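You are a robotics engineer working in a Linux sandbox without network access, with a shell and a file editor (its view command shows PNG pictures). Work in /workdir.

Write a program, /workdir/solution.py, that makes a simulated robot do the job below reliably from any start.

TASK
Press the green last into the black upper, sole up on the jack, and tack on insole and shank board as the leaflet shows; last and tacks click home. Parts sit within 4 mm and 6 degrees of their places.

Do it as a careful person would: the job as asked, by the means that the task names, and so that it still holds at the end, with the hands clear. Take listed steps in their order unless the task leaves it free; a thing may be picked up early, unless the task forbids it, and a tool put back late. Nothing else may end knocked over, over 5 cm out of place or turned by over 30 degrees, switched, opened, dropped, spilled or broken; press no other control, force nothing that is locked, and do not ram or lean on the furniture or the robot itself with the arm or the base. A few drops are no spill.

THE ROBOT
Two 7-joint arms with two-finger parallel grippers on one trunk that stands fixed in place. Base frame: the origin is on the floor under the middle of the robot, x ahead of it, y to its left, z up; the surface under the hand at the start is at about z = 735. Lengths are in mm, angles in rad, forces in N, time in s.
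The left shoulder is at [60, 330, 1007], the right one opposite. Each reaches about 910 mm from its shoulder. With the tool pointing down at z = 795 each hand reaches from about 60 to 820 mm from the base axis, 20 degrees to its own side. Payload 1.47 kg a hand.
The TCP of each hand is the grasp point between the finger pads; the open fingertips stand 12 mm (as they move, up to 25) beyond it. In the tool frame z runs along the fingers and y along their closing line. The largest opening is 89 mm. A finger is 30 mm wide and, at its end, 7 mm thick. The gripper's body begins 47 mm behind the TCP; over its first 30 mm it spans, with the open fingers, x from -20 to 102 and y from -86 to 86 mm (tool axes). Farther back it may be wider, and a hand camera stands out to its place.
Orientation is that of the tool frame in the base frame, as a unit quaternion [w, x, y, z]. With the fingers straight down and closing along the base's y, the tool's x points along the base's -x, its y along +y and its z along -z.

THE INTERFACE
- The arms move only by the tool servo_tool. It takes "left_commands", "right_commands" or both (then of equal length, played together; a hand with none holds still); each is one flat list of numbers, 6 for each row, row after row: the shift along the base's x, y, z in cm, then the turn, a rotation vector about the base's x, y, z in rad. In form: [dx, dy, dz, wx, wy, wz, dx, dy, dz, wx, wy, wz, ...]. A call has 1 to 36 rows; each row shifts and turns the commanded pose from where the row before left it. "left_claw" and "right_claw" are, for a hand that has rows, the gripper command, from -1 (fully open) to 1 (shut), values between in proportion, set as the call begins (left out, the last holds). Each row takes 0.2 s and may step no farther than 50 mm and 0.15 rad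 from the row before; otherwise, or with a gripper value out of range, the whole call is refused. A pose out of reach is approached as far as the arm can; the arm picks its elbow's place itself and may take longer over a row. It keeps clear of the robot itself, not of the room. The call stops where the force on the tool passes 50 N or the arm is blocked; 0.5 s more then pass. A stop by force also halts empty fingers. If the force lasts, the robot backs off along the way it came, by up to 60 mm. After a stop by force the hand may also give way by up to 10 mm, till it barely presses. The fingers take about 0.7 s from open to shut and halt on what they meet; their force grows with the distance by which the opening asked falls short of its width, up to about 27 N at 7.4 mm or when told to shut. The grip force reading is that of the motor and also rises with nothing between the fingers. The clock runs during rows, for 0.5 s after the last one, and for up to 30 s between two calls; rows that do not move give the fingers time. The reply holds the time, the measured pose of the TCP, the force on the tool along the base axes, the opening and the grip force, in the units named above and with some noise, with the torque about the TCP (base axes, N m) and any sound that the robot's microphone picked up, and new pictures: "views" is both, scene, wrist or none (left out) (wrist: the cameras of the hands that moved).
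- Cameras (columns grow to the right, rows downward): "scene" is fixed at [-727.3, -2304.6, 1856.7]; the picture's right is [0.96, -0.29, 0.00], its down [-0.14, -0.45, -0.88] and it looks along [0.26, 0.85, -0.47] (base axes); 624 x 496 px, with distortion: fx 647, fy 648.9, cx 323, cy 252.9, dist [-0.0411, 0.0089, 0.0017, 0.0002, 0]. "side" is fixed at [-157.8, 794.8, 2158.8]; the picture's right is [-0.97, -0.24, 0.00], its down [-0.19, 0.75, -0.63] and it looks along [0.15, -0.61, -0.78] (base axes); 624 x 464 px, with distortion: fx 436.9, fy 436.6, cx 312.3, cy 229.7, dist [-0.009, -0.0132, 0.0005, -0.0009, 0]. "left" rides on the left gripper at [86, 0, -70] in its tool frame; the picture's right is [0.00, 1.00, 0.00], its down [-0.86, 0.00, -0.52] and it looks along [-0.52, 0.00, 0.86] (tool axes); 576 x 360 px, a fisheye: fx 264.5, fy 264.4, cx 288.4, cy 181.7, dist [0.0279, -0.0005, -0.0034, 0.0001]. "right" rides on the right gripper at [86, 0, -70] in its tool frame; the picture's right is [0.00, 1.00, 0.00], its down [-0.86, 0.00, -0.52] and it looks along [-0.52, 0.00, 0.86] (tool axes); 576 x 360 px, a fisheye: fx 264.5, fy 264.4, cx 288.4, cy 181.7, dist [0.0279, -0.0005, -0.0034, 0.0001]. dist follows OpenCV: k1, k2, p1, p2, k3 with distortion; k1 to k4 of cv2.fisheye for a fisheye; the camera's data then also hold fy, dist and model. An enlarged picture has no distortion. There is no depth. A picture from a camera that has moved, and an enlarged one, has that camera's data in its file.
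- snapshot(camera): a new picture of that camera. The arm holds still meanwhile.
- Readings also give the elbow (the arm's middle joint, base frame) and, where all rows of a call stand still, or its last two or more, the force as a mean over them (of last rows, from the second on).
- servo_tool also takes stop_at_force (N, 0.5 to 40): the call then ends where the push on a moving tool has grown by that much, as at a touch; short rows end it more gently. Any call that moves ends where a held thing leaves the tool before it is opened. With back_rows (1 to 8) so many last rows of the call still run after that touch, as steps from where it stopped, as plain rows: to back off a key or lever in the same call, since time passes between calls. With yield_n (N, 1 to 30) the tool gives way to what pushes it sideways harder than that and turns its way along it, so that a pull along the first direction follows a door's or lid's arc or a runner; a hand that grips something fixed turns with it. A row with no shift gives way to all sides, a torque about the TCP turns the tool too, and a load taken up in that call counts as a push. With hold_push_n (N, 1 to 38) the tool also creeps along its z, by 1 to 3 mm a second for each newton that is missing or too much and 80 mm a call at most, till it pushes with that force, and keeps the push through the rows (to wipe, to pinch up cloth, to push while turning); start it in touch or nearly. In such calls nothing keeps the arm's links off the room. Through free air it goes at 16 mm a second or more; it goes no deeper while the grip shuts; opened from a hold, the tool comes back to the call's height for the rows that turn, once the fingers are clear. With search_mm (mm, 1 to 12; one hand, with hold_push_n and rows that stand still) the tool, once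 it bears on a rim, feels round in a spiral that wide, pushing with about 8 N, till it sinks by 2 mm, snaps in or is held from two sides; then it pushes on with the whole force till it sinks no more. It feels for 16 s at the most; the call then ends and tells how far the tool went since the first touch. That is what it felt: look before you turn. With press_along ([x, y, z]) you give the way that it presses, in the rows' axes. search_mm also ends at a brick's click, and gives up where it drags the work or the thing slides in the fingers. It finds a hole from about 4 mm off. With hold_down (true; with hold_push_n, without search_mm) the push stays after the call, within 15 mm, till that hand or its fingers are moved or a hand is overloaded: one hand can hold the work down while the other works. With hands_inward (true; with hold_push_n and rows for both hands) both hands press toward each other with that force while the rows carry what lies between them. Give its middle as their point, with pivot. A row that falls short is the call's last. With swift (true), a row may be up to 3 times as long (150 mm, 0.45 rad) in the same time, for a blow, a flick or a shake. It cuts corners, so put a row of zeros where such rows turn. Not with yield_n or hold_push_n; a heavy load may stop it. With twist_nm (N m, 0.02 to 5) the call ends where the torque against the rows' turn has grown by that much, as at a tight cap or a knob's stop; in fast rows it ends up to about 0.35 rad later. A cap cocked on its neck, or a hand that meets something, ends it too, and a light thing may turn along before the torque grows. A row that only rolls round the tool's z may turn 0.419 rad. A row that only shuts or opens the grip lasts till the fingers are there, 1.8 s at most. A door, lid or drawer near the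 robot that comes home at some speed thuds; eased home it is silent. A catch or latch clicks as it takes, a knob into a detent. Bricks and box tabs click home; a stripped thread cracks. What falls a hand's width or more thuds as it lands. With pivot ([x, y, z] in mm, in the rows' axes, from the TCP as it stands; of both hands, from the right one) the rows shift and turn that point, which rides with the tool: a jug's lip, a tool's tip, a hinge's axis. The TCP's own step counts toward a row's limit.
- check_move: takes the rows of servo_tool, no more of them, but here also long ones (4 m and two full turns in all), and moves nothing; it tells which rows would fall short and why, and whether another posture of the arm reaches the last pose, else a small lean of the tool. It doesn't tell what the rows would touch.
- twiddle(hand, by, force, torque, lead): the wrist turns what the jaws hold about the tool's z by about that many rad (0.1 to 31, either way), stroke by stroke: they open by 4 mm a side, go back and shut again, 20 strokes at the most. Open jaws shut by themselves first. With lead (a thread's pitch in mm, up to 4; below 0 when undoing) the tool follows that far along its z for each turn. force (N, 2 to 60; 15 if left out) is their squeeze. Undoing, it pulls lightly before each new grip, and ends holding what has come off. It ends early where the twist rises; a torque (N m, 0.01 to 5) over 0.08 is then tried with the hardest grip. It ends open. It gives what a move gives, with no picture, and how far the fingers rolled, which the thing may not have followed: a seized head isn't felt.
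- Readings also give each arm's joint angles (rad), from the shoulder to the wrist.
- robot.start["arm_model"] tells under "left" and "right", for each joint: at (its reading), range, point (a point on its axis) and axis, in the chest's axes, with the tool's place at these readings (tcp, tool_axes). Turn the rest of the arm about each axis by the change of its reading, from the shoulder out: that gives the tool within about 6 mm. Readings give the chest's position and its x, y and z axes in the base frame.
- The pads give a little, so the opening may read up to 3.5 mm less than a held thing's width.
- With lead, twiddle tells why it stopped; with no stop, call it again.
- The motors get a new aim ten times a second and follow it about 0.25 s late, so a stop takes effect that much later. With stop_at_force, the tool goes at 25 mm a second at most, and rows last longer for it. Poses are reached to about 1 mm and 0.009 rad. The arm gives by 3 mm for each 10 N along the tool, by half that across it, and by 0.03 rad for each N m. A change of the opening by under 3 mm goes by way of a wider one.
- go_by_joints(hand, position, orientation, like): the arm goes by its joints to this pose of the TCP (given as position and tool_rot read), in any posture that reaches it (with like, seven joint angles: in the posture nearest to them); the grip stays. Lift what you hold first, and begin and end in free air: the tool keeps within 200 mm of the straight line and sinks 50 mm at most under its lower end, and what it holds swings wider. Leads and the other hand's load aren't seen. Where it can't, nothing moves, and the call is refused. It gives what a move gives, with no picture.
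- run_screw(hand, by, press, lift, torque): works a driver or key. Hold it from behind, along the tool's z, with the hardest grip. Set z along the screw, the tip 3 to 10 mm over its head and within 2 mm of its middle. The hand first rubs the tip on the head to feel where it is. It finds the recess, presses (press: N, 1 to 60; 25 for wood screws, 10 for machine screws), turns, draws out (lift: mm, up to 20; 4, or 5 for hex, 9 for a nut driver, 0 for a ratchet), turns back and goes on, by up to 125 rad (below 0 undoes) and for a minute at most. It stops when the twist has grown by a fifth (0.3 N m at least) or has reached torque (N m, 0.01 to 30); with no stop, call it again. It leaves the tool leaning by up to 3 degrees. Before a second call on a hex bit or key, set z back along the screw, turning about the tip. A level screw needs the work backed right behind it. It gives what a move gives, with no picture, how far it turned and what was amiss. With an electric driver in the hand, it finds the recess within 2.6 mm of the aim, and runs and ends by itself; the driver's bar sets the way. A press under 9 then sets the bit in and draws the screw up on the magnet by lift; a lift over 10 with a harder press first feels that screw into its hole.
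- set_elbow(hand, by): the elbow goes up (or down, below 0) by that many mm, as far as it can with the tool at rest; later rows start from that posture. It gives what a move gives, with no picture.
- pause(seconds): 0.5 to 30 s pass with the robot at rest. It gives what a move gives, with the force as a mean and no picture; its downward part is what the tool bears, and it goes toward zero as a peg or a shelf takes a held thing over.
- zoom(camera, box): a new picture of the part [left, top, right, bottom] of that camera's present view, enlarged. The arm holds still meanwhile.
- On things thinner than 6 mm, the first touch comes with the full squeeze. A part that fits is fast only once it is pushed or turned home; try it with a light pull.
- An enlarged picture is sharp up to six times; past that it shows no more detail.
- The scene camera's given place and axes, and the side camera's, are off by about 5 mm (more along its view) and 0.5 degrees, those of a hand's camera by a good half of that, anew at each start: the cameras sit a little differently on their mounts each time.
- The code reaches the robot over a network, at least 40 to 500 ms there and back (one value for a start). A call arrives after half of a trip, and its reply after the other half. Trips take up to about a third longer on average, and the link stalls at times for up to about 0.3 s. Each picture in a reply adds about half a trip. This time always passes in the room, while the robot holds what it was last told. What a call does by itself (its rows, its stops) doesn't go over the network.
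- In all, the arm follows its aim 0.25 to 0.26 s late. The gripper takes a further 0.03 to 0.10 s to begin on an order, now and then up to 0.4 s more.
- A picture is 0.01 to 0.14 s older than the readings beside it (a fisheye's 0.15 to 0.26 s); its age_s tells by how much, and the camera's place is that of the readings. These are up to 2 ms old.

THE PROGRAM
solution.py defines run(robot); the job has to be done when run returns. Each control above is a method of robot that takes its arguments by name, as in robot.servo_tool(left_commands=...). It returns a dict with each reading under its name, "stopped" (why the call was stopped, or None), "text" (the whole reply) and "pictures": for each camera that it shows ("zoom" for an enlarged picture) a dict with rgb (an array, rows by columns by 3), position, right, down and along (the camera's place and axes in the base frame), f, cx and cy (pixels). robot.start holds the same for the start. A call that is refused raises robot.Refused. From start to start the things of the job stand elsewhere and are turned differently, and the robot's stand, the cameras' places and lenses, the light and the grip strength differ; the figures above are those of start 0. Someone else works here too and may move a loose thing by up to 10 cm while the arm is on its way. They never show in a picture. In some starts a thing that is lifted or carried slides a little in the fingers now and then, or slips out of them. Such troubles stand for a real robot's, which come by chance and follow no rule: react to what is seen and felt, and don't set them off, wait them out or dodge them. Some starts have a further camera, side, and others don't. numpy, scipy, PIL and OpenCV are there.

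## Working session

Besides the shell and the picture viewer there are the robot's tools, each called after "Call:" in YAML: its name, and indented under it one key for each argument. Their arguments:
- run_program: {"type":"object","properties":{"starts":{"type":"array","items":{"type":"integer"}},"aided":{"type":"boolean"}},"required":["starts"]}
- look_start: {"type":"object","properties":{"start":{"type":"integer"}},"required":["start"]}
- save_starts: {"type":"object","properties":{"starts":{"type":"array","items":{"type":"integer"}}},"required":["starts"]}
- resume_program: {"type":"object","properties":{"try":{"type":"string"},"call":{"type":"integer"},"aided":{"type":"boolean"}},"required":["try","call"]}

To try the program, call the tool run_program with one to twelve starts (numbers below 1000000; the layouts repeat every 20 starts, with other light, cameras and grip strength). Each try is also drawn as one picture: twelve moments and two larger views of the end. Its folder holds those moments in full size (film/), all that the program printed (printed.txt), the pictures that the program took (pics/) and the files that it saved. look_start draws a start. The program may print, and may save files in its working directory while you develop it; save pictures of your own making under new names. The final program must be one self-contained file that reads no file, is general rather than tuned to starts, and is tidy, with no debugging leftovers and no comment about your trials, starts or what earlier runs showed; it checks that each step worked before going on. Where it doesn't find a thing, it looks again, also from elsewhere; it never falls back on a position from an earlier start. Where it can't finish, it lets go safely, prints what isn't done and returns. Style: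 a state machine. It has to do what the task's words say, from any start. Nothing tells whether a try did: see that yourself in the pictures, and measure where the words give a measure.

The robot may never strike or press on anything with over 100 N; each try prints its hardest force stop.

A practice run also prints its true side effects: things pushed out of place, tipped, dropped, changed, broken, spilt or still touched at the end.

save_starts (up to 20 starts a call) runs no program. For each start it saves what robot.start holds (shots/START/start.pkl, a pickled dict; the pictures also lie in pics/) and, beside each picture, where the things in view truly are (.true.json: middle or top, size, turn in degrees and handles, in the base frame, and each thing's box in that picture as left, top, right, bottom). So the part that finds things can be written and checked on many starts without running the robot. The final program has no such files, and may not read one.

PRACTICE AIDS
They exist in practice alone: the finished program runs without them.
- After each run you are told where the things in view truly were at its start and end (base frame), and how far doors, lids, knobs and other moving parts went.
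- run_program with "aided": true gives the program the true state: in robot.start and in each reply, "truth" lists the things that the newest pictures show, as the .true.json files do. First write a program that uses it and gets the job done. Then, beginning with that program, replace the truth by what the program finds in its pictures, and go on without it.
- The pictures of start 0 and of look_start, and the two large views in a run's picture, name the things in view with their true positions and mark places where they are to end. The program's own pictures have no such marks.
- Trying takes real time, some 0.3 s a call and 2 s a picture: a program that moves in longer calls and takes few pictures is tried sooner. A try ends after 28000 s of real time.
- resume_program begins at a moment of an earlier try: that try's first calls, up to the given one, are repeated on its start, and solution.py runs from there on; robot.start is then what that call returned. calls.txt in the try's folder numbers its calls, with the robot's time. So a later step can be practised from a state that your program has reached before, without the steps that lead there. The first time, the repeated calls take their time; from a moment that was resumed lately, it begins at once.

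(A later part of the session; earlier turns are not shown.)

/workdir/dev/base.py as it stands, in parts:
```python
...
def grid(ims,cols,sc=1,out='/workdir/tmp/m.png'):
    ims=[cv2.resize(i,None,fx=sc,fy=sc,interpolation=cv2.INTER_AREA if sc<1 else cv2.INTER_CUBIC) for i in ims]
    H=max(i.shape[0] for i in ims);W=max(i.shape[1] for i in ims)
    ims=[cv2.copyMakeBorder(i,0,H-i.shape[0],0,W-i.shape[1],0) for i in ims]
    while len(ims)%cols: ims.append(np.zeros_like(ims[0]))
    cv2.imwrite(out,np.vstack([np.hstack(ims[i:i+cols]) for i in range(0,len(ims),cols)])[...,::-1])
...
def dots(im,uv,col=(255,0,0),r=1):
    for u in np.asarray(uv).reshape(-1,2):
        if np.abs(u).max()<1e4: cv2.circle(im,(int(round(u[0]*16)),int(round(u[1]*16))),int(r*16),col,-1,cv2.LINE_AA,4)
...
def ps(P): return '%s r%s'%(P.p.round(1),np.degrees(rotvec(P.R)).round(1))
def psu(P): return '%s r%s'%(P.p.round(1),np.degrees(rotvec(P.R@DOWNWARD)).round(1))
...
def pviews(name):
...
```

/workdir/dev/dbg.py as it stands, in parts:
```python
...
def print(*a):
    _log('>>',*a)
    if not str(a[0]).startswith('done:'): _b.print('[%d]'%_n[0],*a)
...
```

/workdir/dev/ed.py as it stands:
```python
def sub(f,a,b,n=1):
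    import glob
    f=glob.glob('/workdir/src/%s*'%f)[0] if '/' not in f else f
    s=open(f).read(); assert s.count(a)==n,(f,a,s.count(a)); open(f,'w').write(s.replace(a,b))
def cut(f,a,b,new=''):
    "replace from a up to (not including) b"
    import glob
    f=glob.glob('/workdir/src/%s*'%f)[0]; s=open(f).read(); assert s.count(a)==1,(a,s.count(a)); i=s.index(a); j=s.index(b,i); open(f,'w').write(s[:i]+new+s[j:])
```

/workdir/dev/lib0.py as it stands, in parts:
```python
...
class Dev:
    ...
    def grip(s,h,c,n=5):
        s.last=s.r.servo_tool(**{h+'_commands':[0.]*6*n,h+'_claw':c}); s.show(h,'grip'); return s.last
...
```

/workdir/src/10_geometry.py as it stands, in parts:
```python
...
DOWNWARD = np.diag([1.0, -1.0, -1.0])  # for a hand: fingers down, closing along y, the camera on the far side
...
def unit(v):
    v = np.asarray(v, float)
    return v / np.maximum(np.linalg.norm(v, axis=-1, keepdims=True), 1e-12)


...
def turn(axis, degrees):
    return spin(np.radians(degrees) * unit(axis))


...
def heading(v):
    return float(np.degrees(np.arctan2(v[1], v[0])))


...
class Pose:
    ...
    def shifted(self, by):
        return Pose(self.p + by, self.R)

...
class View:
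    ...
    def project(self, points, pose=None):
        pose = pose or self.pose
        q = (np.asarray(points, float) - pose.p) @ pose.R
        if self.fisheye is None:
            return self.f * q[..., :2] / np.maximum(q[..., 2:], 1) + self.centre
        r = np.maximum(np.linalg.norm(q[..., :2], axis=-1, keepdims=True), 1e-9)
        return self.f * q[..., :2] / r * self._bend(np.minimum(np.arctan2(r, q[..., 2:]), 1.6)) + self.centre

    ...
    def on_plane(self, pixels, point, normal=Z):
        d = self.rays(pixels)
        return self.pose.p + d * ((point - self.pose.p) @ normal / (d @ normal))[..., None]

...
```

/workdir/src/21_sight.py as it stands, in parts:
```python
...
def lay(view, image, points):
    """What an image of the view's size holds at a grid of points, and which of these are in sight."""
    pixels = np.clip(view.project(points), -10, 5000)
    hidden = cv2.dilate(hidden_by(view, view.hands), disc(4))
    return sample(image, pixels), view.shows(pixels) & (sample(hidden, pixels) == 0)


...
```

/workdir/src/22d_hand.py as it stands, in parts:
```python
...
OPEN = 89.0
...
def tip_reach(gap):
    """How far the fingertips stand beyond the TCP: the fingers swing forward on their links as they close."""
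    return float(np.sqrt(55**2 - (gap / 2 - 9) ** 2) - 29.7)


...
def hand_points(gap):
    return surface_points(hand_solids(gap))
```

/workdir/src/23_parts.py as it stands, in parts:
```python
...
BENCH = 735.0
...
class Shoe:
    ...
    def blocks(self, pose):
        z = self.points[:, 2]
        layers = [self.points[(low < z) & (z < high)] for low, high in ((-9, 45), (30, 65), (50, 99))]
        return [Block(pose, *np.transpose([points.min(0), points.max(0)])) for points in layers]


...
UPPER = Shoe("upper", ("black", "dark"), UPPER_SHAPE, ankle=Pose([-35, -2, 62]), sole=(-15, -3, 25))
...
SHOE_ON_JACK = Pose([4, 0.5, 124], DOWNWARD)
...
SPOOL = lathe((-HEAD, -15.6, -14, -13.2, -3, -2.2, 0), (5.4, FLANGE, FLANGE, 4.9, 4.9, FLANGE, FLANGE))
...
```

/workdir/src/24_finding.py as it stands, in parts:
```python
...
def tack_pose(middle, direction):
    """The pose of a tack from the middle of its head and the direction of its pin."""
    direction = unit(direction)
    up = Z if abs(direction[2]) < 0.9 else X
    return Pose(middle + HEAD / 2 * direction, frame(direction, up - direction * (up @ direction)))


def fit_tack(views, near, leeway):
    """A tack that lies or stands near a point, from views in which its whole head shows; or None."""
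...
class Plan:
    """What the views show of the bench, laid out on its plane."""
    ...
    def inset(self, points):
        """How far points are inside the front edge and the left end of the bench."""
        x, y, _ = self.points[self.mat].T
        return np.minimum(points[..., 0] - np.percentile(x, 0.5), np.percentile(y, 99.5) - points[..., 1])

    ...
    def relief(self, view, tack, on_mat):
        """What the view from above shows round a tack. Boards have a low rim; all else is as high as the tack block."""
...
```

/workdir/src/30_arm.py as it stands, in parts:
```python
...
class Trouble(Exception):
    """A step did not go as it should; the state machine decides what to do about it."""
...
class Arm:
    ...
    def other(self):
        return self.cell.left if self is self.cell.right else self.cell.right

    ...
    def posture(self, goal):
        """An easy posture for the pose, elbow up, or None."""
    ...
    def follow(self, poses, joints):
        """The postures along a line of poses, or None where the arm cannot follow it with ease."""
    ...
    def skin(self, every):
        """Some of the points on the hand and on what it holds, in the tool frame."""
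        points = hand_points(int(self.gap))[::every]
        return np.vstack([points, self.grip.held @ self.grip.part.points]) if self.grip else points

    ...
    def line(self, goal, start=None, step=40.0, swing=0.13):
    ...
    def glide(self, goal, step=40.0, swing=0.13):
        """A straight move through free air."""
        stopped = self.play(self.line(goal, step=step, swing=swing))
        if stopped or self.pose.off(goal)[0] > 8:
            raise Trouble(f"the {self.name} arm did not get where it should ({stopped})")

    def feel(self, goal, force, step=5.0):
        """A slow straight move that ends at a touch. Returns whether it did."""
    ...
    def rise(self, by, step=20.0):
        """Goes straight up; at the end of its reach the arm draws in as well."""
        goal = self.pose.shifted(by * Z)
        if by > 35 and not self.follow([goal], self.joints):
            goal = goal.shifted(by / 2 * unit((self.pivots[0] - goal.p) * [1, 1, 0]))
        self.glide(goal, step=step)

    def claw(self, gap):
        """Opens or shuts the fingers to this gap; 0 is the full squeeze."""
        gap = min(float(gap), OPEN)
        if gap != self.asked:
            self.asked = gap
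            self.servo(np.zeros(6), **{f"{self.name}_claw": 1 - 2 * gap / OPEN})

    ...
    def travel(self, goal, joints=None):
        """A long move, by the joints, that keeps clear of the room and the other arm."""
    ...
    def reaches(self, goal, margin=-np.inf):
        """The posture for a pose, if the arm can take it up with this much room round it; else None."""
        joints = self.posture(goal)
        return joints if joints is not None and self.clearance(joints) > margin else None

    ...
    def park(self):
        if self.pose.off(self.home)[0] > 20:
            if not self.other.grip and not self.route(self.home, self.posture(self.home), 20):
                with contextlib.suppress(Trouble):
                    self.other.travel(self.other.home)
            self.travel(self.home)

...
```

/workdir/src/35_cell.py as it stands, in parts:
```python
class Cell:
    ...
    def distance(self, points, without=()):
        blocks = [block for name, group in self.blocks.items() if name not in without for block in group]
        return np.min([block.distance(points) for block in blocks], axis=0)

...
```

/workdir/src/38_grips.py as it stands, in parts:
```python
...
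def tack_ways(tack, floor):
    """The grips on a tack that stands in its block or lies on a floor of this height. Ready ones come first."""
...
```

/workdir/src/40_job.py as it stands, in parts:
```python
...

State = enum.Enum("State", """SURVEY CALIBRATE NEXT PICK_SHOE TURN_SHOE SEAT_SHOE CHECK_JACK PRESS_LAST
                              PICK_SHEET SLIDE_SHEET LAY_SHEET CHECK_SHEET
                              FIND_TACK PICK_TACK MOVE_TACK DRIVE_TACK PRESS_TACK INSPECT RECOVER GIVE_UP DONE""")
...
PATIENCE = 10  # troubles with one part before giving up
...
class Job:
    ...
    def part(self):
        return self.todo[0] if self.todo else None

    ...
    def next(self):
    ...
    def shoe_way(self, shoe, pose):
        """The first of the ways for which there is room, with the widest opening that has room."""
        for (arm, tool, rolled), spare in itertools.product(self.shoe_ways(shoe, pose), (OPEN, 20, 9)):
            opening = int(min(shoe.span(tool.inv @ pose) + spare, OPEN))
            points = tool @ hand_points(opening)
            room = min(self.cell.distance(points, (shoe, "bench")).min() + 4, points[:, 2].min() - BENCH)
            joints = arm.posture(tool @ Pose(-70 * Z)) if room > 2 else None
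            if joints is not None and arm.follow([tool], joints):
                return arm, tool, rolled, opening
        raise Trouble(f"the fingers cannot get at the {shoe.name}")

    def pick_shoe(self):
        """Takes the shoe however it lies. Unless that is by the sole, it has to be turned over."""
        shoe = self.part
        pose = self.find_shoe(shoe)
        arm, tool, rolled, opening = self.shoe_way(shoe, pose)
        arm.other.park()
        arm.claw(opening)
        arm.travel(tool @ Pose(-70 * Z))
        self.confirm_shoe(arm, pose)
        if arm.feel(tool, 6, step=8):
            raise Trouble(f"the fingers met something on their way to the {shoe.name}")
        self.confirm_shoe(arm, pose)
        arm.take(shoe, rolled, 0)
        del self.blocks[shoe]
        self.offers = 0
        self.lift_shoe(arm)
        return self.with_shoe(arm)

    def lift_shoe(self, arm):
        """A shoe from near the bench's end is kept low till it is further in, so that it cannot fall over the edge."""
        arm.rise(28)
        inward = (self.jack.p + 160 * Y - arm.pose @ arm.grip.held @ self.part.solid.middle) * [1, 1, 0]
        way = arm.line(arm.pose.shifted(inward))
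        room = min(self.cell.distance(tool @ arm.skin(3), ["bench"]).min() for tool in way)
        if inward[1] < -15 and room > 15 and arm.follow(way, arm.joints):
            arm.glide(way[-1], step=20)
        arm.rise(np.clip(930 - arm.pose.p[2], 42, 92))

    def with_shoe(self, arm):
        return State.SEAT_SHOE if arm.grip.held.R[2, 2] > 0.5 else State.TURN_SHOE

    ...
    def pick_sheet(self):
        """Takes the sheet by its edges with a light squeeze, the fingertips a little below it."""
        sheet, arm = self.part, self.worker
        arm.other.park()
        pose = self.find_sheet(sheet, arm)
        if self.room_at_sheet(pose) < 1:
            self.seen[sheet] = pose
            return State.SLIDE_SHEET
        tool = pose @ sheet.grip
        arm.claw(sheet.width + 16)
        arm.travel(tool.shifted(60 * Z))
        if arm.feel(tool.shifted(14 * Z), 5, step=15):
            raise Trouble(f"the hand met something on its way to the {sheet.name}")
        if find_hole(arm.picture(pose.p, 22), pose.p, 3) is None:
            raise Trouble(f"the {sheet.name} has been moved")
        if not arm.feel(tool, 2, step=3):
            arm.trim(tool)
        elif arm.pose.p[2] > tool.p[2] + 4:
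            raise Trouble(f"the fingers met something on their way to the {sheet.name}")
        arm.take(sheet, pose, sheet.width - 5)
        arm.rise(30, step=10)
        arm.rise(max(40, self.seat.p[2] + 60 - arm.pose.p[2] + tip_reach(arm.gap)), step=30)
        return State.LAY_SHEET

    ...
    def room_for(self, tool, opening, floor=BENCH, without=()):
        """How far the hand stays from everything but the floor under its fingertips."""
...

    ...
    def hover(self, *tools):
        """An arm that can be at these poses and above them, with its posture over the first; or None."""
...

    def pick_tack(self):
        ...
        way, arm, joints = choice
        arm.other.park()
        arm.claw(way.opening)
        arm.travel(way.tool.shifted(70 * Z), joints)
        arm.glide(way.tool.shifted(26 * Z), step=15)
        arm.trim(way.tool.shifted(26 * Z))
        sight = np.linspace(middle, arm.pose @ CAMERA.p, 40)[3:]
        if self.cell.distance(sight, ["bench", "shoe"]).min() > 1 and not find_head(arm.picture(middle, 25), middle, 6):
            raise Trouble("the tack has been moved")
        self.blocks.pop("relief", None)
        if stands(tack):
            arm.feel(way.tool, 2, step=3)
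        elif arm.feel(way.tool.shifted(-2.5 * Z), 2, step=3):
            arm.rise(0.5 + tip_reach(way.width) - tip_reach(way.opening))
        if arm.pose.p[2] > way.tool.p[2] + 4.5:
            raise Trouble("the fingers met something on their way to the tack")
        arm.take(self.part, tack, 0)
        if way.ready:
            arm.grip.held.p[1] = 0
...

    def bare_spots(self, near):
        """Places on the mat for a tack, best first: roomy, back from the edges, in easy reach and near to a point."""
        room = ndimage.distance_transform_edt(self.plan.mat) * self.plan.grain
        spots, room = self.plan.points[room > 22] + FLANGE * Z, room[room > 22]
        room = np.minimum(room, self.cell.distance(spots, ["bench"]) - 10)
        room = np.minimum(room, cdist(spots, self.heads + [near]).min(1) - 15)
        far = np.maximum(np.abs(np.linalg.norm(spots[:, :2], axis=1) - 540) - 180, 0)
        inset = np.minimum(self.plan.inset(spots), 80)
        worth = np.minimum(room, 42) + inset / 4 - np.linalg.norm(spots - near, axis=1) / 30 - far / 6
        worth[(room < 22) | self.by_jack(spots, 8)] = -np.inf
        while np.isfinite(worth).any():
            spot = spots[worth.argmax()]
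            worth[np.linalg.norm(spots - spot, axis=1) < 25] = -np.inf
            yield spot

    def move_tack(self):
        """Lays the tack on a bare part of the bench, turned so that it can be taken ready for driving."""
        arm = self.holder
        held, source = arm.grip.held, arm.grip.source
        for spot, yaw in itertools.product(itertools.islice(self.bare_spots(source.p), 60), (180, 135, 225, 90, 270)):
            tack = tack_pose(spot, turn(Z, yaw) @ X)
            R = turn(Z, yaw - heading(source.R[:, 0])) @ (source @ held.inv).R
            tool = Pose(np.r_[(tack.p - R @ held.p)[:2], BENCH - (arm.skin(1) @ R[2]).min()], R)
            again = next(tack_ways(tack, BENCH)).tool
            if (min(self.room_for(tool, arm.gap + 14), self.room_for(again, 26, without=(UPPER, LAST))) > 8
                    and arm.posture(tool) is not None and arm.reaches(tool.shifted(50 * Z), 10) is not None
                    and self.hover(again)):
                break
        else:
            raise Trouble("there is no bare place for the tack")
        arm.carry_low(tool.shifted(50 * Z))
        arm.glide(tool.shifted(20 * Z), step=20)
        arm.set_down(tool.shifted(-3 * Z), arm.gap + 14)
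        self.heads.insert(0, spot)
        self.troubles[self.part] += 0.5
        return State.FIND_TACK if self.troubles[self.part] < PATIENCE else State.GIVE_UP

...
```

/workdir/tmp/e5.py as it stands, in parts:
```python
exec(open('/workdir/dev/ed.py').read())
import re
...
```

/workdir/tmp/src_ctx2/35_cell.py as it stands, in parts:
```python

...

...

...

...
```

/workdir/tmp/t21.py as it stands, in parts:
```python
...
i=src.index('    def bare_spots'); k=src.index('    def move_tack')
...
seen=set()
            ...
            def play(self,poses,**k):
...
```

View /workdir/tmp/m.png

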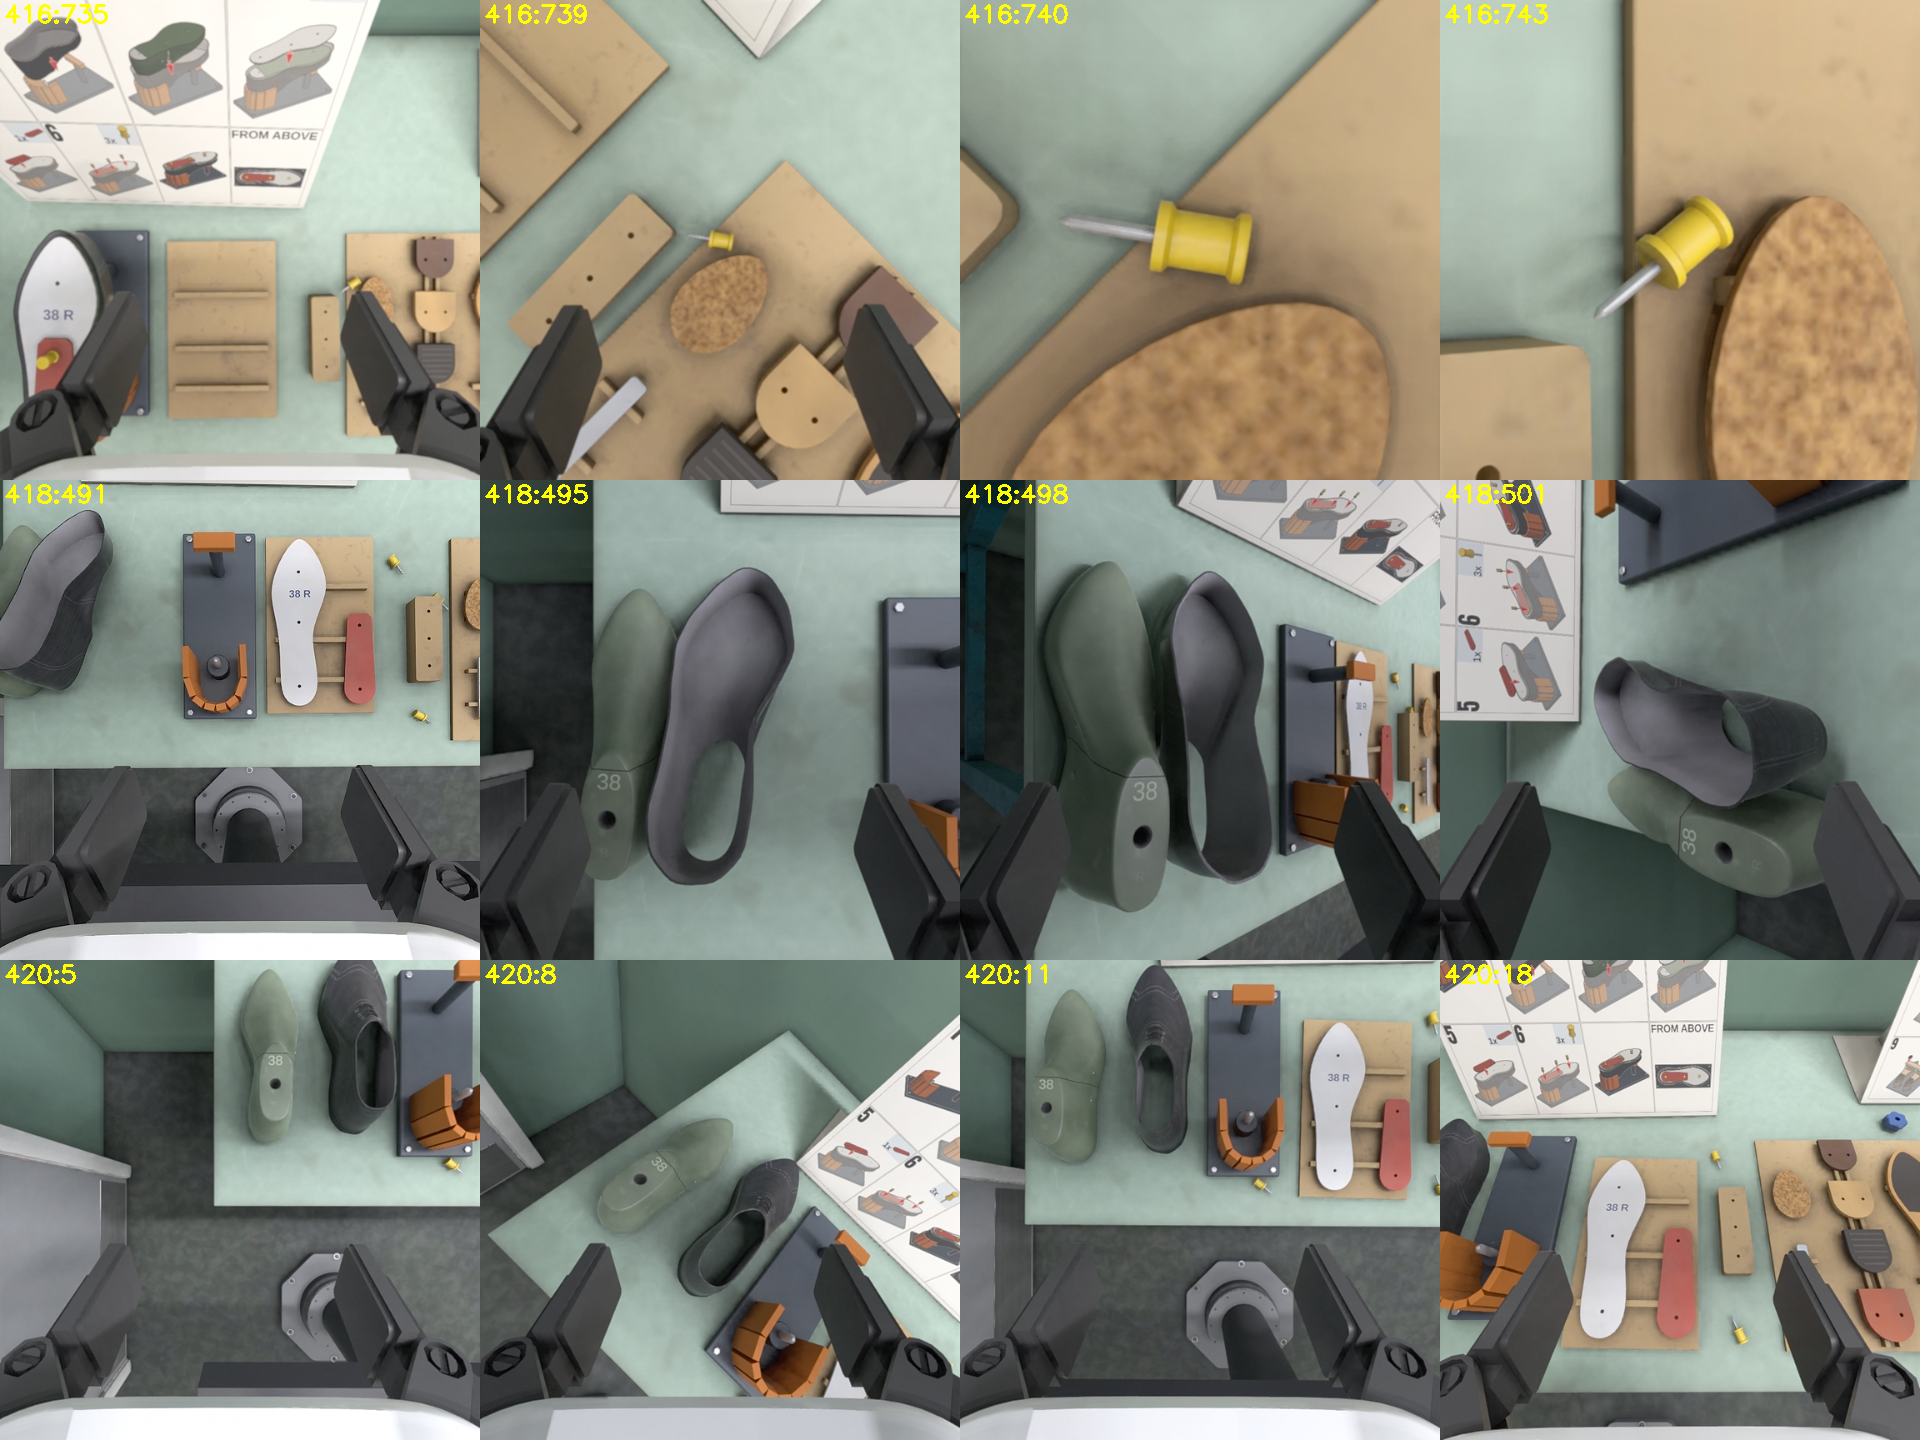

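```bash
cd /workdir && grep -n "class Plan" -A95 src/24_finding.py; sed -n 60,115p src/23_parts.py; cat src/22b_obstacles.py src/35_cell.py
```

```text
112:class Plan:
113-    """What the views show of the bench, laid out on its plane."""
114-
115-    def __init__(self, views, middle, reach, grain):
116-        self.middle, self.points, self.grain = middle, level_grid(middle, reach, grain), grain
117-        self.mat, self.white = (self.painted(views, name) for name in ("mat", "white"))
118-
119-    def painted(self, views, name):
120-        laid = [lay(view, paint(view, name), self.points) for view in views]
121-        return np.any([(share > 0.5) & seen for share, seen in laid], axis=0)
122-
123-    def inset(self, points):
124-        """How far points are inside the front edge and the left end of the bench."""
125-        x, y, _ = self.points[self.mat].T
126-        return np.minimum(points[..., 0] - np.percentile(x, 0.5), np.percentile(y, 99.5) - points[..., 1])
127-
128-    def screen(self, azimuth):
129-        """From 0 to 1, how much stands close by the middle toward this azimuth."""
130-        q = (self.points - self.middle) @ turn(Z, azimuth)
131-        return 1 - self.mat[(q[..., 0] > 11) & (q[..., 0] < 24) & (np.abs(q[..., 1]) < 10)].mean()
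132-
133-    def relief(self, view, tack, on_mat):
134-        """What the view from above shows round a tack. Boards have a low rim; all else is as high as the tack block."""
135-        q = tack.inv @ view.on_plane(view.project(self.points), tack.p, tack.R[:, 2])
136-
137-        def near(by):
138-            along, aside = q[..., 0], np.abs(q[..., 1])
139-            return (along > -HEAD - by) & (along < PIN + by) & (aside < by + np.where(along < by, FLANGE, 1.5))
140-
141-        bare = self.painted([view], "mat or its glow") | near(2)
142-        if not on_mat:
143-            bare |= self.even_ground(view, near(2), near(6))
144-        marked = cv2.morphologyEx(np.uint8(~bare), cv2.MORPH_OPEN, disc(2 if on_mat else 4))
145-        islands = ndimage.binary_fill_holes(marked == 0) & (marked > 0)
146-        sheets = cv2.morphologyEx(marked * (self.white | self.painted([view], "red")), cv2.MORPH_OPEN, disc(4))
147-        high = islands | (sheets > 0) | (cv2.erode(marked, disc(12 / self.grain)) > 0) if on_mat else marked > 0
148-        return [Prism(Pose(self.middle), marked > 0, self.grain, 4.5), Prism(Pose(self.middle), high, self.grain, 22)]
149-
150-    def even_ground(self, view, inner, outer):
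151-        """The region without sharp edges that fills most of the ring between two masks."""
152-        laid = cv2.GaussianBlur(lay(view, balanced(view), self.points)[0], (0, 0), 0.7 / self.grain)
153-        slope = np.linalg.norm(np.gradient(laid, self.grain, axis=(0, 1)), axis=(0, -1))
154-        labels = ndimage.label(ndimage.binary_opening((slope < 0.05) & ~inner, disc(1.5 / self.grain)))[0]
155-        counts = np.bincount(labels[outer], minlength=2)[1:]
156-        return ndimage.binary_dilation(labels == 1 + counts.argmax(), disc(1.5 / self.grain))
157-
158-    def leaflets(self, beyond):
159-        """A block for each of the big white boards that lean on the bench beyond this x."""
160-        paper = np.uint8(self.white & ~self.mat & (self.points[..., 0] > beyond))
161-        paper = cv2.morphologyEx(paper, cv2.MORPH_CLOSE, disc(6 / self.grain))
162-        labels = ndimage.label(paper)[0]
163-        cores = cv2.erode(np.uint8(ndimage.binary_fill_holes(paper)), disc(40 / self.grain), borderValue=0)
164-        blocks = []
165-        for label in set(labels[cores > 0]) - {0}:
166-            points = self.points[labels == label]
167-
168-            def front(yaw):
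169-                turned = points @ turn(Z, yaw)
170-                return turned[turned[:, 0] < np.percentile(turned[:, 0], 0.1) + 12]
171-
172-            yaw = max(range(-20, 21), key=lambda y: len(front(y)))
173-            edge = front(yaw)
174-            blocks.append(Block(Pose(BENCH * Z, turn(Z, yaw)), edge[:, 0].min() + np.array([-4, 200]),
175-                                (edge[:, 1].min() - 10, edge[:, 1].max() + 10), (0, 270), LEAN))
176-        return blocks
177-
178-
179-@functools.lru_cache(maxsize=4)
180-def shoe_share(shoe, view):
181-    """A quarter-size picture that is 1 where the view shows the shoe's paint, 0 on the hands and -1 elsewhere."""
182-    share = (2 * paint(view, *shoe.paints) - 1) * (1 - hidden_by(view, view.hands))
183-    return cv2.resize(np.float32(share), None, fx=0.25, fy=0.25, interpolation=cv2.INTER_AREA)
184-
185-
186-def match_shoe(shoe, view, poses, leeway):
187-    """Shifts each pose across the view to where the shoe's paint best fills its silhouette. Gives scores and poses."""
188-    matches = []
189-    for pose in poses:
190-        middle = pose @ shoe.solid.middle
191-        scale = view.scale(middle) / 4
192-        mask, pad = shoe.solid.mask(view, pose, 4), int(leeway * scale)
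193-        ring = cv2.dilate(mask, disc(10 * scale)) - mask
194-        kernel = np.float32(mask / (2 * mask.sum() + 1) - ring / (2 * ring.sum() + 1))
195-        _, score, _, at = cv2.minMaxLoc(cv2.matchTemplate(np.pad(shoe_share(shoe, view), pad), kernel, cv2.TM_CCORR))
196-        found = view.on_plane(view.project(middle) + 4 * (np.array(at) - pad), middle, view.pose.R[:, 2])
197-        matches.append((score, pose.shifted(found - middle)))
198-    return matches
199-
200-
201-def fit_loose_shoe(shoe, views, near, attitudes):
202-    """The shoe near a point, searched from these attitudes, each rolled all round its length."""
203-    middle = shoe.solid.middle
204-
205-    def best(count, poses, leeway):
206-        if len(views) > 1:
207-            matches = zip(*(match_shoe(shoe, view, poses, leeway) for view in views))
        R = turn(Z, yaw) @ turn(X, roll) @ DOWNWARD
        middle = R @ self.solid.middle
        return Pose([place[0] - middle[0], place[1] - middle[1], BENCH - (self.points @ R[2]).min()], R)

    def span(self, held):
        """The opening with which the fingers just pass round it, when it has this pose in the tool frame."""
        x, y, z = (held @ self.points).T
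        return 2 * np.abs(y[(np.abs(x) < 22) & (z < 30)]).max(initial=15)

    def blocks(self, pose):
        z = self.points[:, 2]
        layers = [self.points[(low < z) & (z < high)] for low, high in ((-9, 45), (30, 65), (50, 99))]
        return [Block(pose, *np.transpose([points.min(0), points.max(0)])) for points in layers]


# A shoe is taken by the ankle or across the instep to be turned over, and by the sole to be put on the jack.
# On the heavy last the fingers lean, so that their lower corners pinch it over its centre of mass.
UPPER = Shoe("upper", ("black", "dark"), UPPER_SHAPE, ankle=Pose([-35, -2, 62]), sole=(-15, -3, 25))
LAST = Shoe("last", ("green",), LAST_SHAPE, ankle=Pose([-27, 0, 61], turn(Y, 12)), sole=(-24, -1, 21.5))

LAST_HOLES = np.array([[WAIST, 0, -2.3], [HEEL, 0, 0.4], [TOE, 0, -0.4]])  # in the frame of the insole's underside

# The jack's frame is under the middle of its plate, with x from the heel cup to the toe pad.
PLATE = 12.0
CUP = [(-45, 39), (-90, 39), (-116, 28), (-127, 11), (-127, -11), (-116, -28), (-90, -39), (-45, -39)]
JACK = Pattern(
    (("steel", "orange"), PLATE, [rectangle((-138, 138), (-54, 54))]),
    (("orange",), 77, [rectangle((72, 91), (-25, 25)),
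                       CUP + [(-45, -26), (-85, -26), (-103, -14), (-103, 14), (-85, 26), (-45, 26)]]))
SHOE_ON_JACK = Pose([4, 0.5, 124], DOWNWARD)
SEAT_ON_JACK = Pose([7, 1, 125.4])


def jack_blocks(jack):
    """The jack, and the bounds behind it and beyond the bench's end that keep the arms off the walls."""
    cup = cv2.fillPoly(np.zeros((301, 301), np.uint8), [np.array(CUP)[:, ::-1] + 150], 1)
    wide = (-2000, 2000)
    return {"plate": [Block(jack, (-138, 138), (-54, 54), (0, PLATE))],
            "bounds": [Block(Pose(jack.p), (430, 2000), wide, wide), Block(Pose(jack.p), wide, (700, 2000), wide)],
            "jack": [Block(jack, (70, 93), (-26, 26), (0, 81)), Prism(jack, cv2.dilate(cup, disc(1)) > 0, 1.0, 78)]}


# A tack's frame is under its head, with x along the pin.
HEAD, PIN, FLANGE = 16.2, 16.6, 6.05
SPOOL = lathe((-HEAD, -15.6, -14, -13.2, -3, -2.2, 0), (5.4, FLANGE, FLANGE, 4.9, 4.9, FLANGE, FLANGE))


class Tack:
    """One of the three tacks, by the hole that it goes into."""

    points = np.vstack([SPOOL.corners[::5, ::2].reshape(-1, 3), np.outer(np.linspace(0, PIN, 6), X)])

    def __init__(self, name, x, sheets):
        self.name, self.hole = name, np.array([x, 0, sheets * THICK])




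# ---------------------------------------------------------------- obstacles


class Block:
    """A box in the room. Its back may lean: the front face then slopes away by so much per mm of height."""

    def __init__(self, pose, x, y, z, lean=0.0):
        self.inv, self.lean = pose.inv, lean
        self.low, self.high = np.array([x, y, z], float).T

    def distance(self, points):
        q = self.inv @ points
        out = np.maximum(self.low - q, q - self.high)
        if self.lean:
            slope = (self.low[0] + self.lean * (q[:, 2] - self.low[2]) - q[:, 0]) / np.hypot(1, self.lean)
            out[:, 0] = np.maximum(out[:, 0], slope)
        return np.linalg.norm(np.maximum(out, 0), axis=1) + np.minimum(out.max(1), 0)

    def shades(self, point):
        """Whether a point is under the block or behind it."""
        behind, left, _ = self.inv @ point - self.low
        return behind > 0 and -behind / 2 < left < self.high[1] - self.low[1] + behind / 2


class Prism:
    """Whatever stands, up to some height, on the marked cells of a square grid round the pose."""

    def __init__(self, pose, marked, grain, height):
        self.inv, self.grain, self.height = pose.inv, grain, height
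        self.field = grain * (ndimage.distance_transform_edt(~marked) - ndimage.distance_transform_edt(marked))

    def distance(self, points):
        q, half = self.inv @ points, len(self.field) // 2
        cells = np.clip(q[:, :2] / self.grain, -half, half)
        aside = ndimage.map_coordinates(self.field, cells.T + half, order=1, mode="nearest")
        out = np.c_[aside + np.linalg.norm(q[:, :2] - cells * self.grain, axis=1), q[:, 2] - self.height]
        return np.linalg.norm(np.maximum(out, 0), axis=1) + np.minimum(out.max(1), 0)


class Cell:
    """The robot, its latest readings, what is known of the room, and how many things have clicked home and stayed."""

    def __init__(self, robot):
        self.robot, self.reply = robot, dict(robot.start)
        self.clicks, self.still = 0, True
        self.left, self.right = Arm(self, "left"), Arm(self, "right")
        self.arms = self.left, self.right
        self.blocks = {"mast": [Block(Pose(), (-145, -85), (-30, 30), (0, 1600))]}

    def call(self, control, **arguments):
        try:
            reply = getattr(self.robot, control)(**arguments)
        except self.robot.Refused as refusal:
            raise Refusal(f"{control} was refused: {refusal}") from refusal
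        self.reply.update(reply)
        self.still = control in ("pause", "zoom", "snapshot")
        sounds = " ".join(line for line in reply["text"].splitlines() if line.startswith("heard"))
        self.clicks += sounds.count("snap") + sounds.count("click") - sounds.count("pop")
        return reply

    def distance(self, points, without=()):
        blocks = [block for name, group in self.blocks.items() if name not in without for block in group]
        return np.min([block.distance(points) for block in blocks], axis=0)

    def nearer(self, point):
        """Both arms, the one on the point's side first."""
        return self.arms if point[1] > 60 else self.arms[::-1]
```

```bash
cd /workdir && cat > tmp/e.py <<'E'
exec(open('/workdir/dev/ed.py').read())
sub('40','NEXT PICK_SHOE TURN_SHOE SEAT_SHOE CHECK_JACK PRESS_LAST','NEXT PICK_SHOE SLIDE_SHOE TURN_SHOE SEAT_SHOE CHECK_JACK PRESS_LAST')
sub('40','''with the widest opening that has room."""''','''with the widest opening that has room; or None."""''')
sub('40','''                return arm, tool, rolled, opening
        raise Trouble(f"the fingers cannot get at the {shoe.name}")
''','''                return arm, tool, rolled, opening
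        return None
''')
sub('40','''        arm, tool, rolled, opening = self.shoe_way(shoe, pose)
''','''        way = self.shoe_way(shoe, pose)
        if way is None:
            self.seen[shoe] = pose
            return State.SLIDE_SHOE
        arm, tool, rolled, opening = way
''')
cut('40','    def lift_shoe(self, arm):','    def with_shoe','''    def slide_shoe(self):
        """Draws a shoe that has fallen against something away from it, with shut fingers resting on it or in it."""
        shoe, pose = self.part, self.seen.pop(self.part)
        middle, points = pose @ shoe.solid.middle, pose @ shoe.points

        def room(shift):
            return min(self.cell.distance(points + shift, (shoe, "bench")).min(), self.plan.inset(middle + shift) - 60)

        shift = max((by * way for by in (20, 35, 50) for way in (Y, -Y, X, -X)), key=room)
        top = np.r_[middle[:2], points[:, 2].max() + tip_reach(0)]
        tools = (Pose(top, turn(Z, heading(pose.R[:, 0]) + yaw) @ DOWNWARD) for yaw in (90, -90, 60, -60))
        tool = next((tool for tool in tools if self.room_for(tool, 0, top[2], (shoe,)) > 8 and self.hover(tool)), None)
        if tool is None or room(shift) < room(0 * X) + 5:
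            raise Trouble(f"the fingers cannot get at the {shoe.name}")
        arm, joints = self.hover(tool)
        arm.other.park()
        arm.claw(0)
        arm.travel(tool.shifted(70 * Z), joints)
        if not arm.feel(tool.shifted((BENCH + 4 - points[:, 2].max()) * Z), 2, step=5):
            raise Trouble(f"the fingers did not come down on the {shoe.name}")
        arm.play(arm.line(arm.pose.shifted(shift), step=4), hold_push_n=2 if shoe is UPPER else 8)
        arm.rise(110)
        arm.claw(OPEN)
        self.seen[shoe] = pose.shifted(shift)
        self.blocks[shoe] += shoe.blocks(self.seen[shoe])
        self.troubles[shoe] += 1
        return State.PICK_SHOE if self.troubles[shoe] < PATIENCE else State.GIVE_UP

    def draw_in(self, arm, shift, margin):
        """Takes a load away from the bench's edge before it is lifted high, if there is this much room on the way."""
        way = arm.line(arm.pose.shifted(shift), step=10)
        room = min(self.cell.distance(tool @ arm.skin(3), ["bench"]).min() for tool in way)
        if room > margin and arm.follow(way, arm.joints):
            arm.glide(way[-1], step=20)

    def lift_shoe(self, arm):
        arm.rise(28)
        inward = (self.jack.p + 160 * Y - arm.pose @ arm.grip.held @ self.part.solid.middle) * [1, 1, 0]
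        if inward[1] < -15:
            self.draw_in(arm, inward, 15)
        arm.rise(np.clip(930 - arm.pose.p[2], 42, 92))

''')
sub('40','''            raise Trouble("the tack has been moved")
        self.blocks.pop("relief", None)
''','''            raise Trouble("the tack has been moved")
''')
sub('40','''        arm.rise(30, step=10)
        self.heads = [p for p in self.heads if np.linalg.norm((p - middle)[:2]) > 14]
''','''        self.lift_tack(arm, floor)
        self.heads = [p for p in self.heads if np.linalg.norm((p - middle)[:2]) > 14]
''')
sub('40','''    def bare_spots(self, near):''','''    def lift_tack(self, arm, floor):
        inward = max((X, -Y), key=lambda way: self.plan.inset(arm.pose.p + 20 * way))
        for by in (11, 36) if floor == BENCH and self.plan.inset(arm.pose.p) < 100 else (30,):
            arm.rise(by, step=10)
            if floor == BENCH and self.plan.inset(arm.pose.p) < 100:
                self.draw_in(arm, (150 - self.plan.inset(arm.pose.p)) * inward, 8)
        self.blocks.pop("relief", None)

    def bare_spots(self, near):''')
sub('40','''        held, source = arm.grip.held, arm.grip.source
        for spot, yaw''','''        held, source, shoe = arm.grip.held, arm.grip.source, UPPER.blocks(self.jack @ SHOE_ON_JACK)
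        for spot, yaw''')
sub('40','''                    and arm.posture(tool) is not None and arm.reaches(tool.shifted(50 * Z), 10) is not None
''','''                    and all(block.distance(again @ hand_points(26)).min() > 8 for block in shoe)
                    and arm.posture(tool) is not None and arm.reaches(tool.shifted(50 * Z), 10) is not None
''')
E
python tmp/e.py && cat > tmp/t416.py <<'E'
exec(open('/workdir/dev/fake.py').read())
V=pviews('050_start416'); wide=V[739]
for v in V.values():
    if isinstance(v,View): v.mat=V['right']
spot=np.array([463,-255,747.])
tack=fit_tack([V[740],V[743]],spot,22); print(ps(tack),tack@SPOOL.middle,heading(tack.R[:,0]),tack.R[2,0])
m=tack@SPOOL.middle; tack=tack.shifted(wide.on_plane(wide.project(m),747*Z)-m); floor=741
plan=Plan([wide],np.r_[spot[:2],BENCH],130,.6); rel=plan.relief(wide,tack,on_mat=False)
pickle.dump((tack.p,tack.R),open('/workdir/tmp/t416.pkl','wb'))
im=np.uint8(np.clip(lay(wide,np.float32(wide.rgb),plan.points)[0],0,255)); im2=im.copy(); im2[rel[1].field<0]//=2
best=[]
for w in tack_ways(tack,floor):
    best.append((min(b.distance(w.tool@hand_points(int(w.opening))).min() for b in rel[1:]),w))
best.sort(key=first,reverse=True)
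for r,w in best[:3]: print(round(r,1),w.cost,psu(w.tool),w.opening)
pts=best[0][1].tool@hand_points(int(best[0][1].opening)); pts=pts[pts[:,2]<757]
dots(im2,((pts[:,:2]-spot[:2])/.6+len(im)//2)[:,::-1])
c=len(im)//2; grid([i[c-90:c+90,c-90:c+90] for i in (im,im2)],2,3)
E
python tmp/t416.py & (timeout 100 python tmp/t21.py | cut -d'|' -f1); wait
```

```text
40 320 0 86 [499.  73.] in 55 [504. 212.] in 60 rows 9 top 865 
42 325 5 88 [556.  90.] in 264 [680. -96.] in 388 rows 17 top 818 
42 326 6 90 [426.  47.] in 186 [ 488. -188.] in 248 rows 12 top 818 
47 10 10 88 [295. 135.] in 55 [588. 212.] in 228 rows 15 top 867 
36 119 19 89 [284.  57.] in 44 [ 448. -188.] in 208 rows 14 top 918 
36 95 15 88 [312.  15.] in 64 [328. 164.] in 80 rows 16 top 908 
Traceback (most recent call last):
  File "/workdir/tmp/t416.py", line 6, in <module>
    tack=fit_tack([V[740],V[743]],spot,22); print(ps(tack),tack@SPOOL.middle,heading(tack.R[:,0]),tack.R[2,0])
                                                  ~~^^^^^^
  File "<string>", line 30, in ps
AttributeError: 'NoneType' object has no attribute 'p'
```

View /workdir/tmp/m.png

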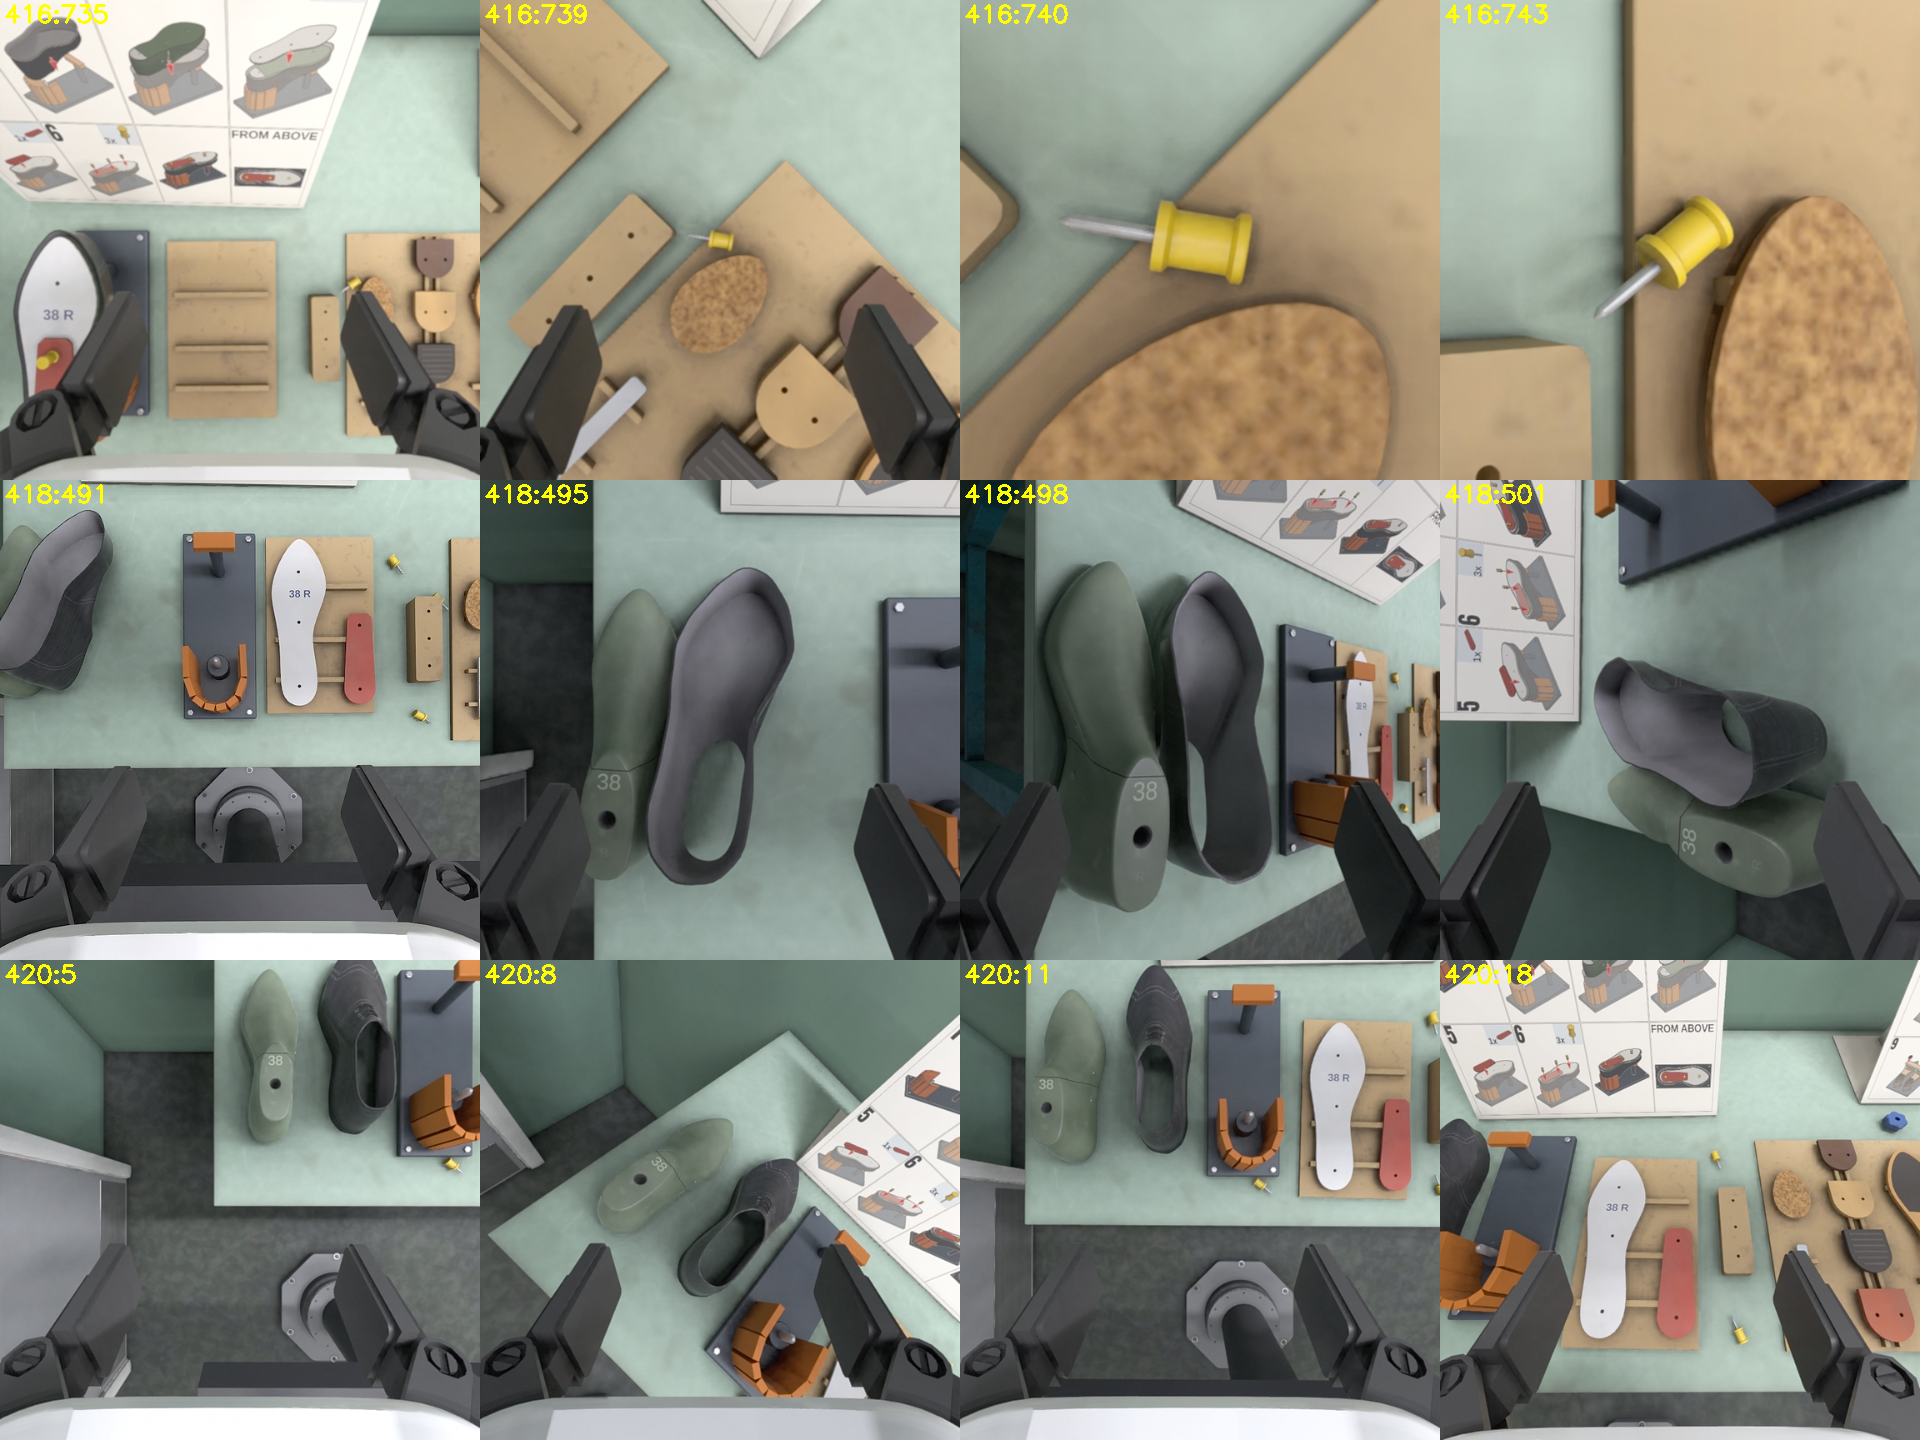

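```bash
cd /workdir && python - <<'E'
s=open('tmp/t416.py').read()
i=s.index('tack=fit_tack'); j=s.index('plan=Plan')
s=s[:i]+"m=V[740].on_plane(np.array([243,241.])*1.2,747*Z); t=V[740].on_plane(np.array([102,220.])*1.2,747*Z); tack=tack_pose(m,unit(t-m)); floor=741; spot=m; print(m,heading(t-m))\n"+s[j:]
open('tmp/t416.py','w').write(s)
E
python tmp/t416.py || python -c "
import cv2,numpy; cv2.imwrite('/workdir/tmp/m.png',numpy.zeros((8,8)))"
```

```text
[ 465.39 -259.8   747.  ] 126.65465552153074
-6.1 4.326732306964632 [ 464.3 -257.5  774.5] r[  8.3  20.9 -42.8] 18.893470254136883
-6.1 4.326732306964632 [ 464.3 -257.5  774.5] r[ 26.2 -10.4 134.6] 18.893470254136886
-6.1 7.072927696320938 [ 465.2 -258.4  774.5] r[-17.9 -16.9 -92.1] 25.18436815063424
```

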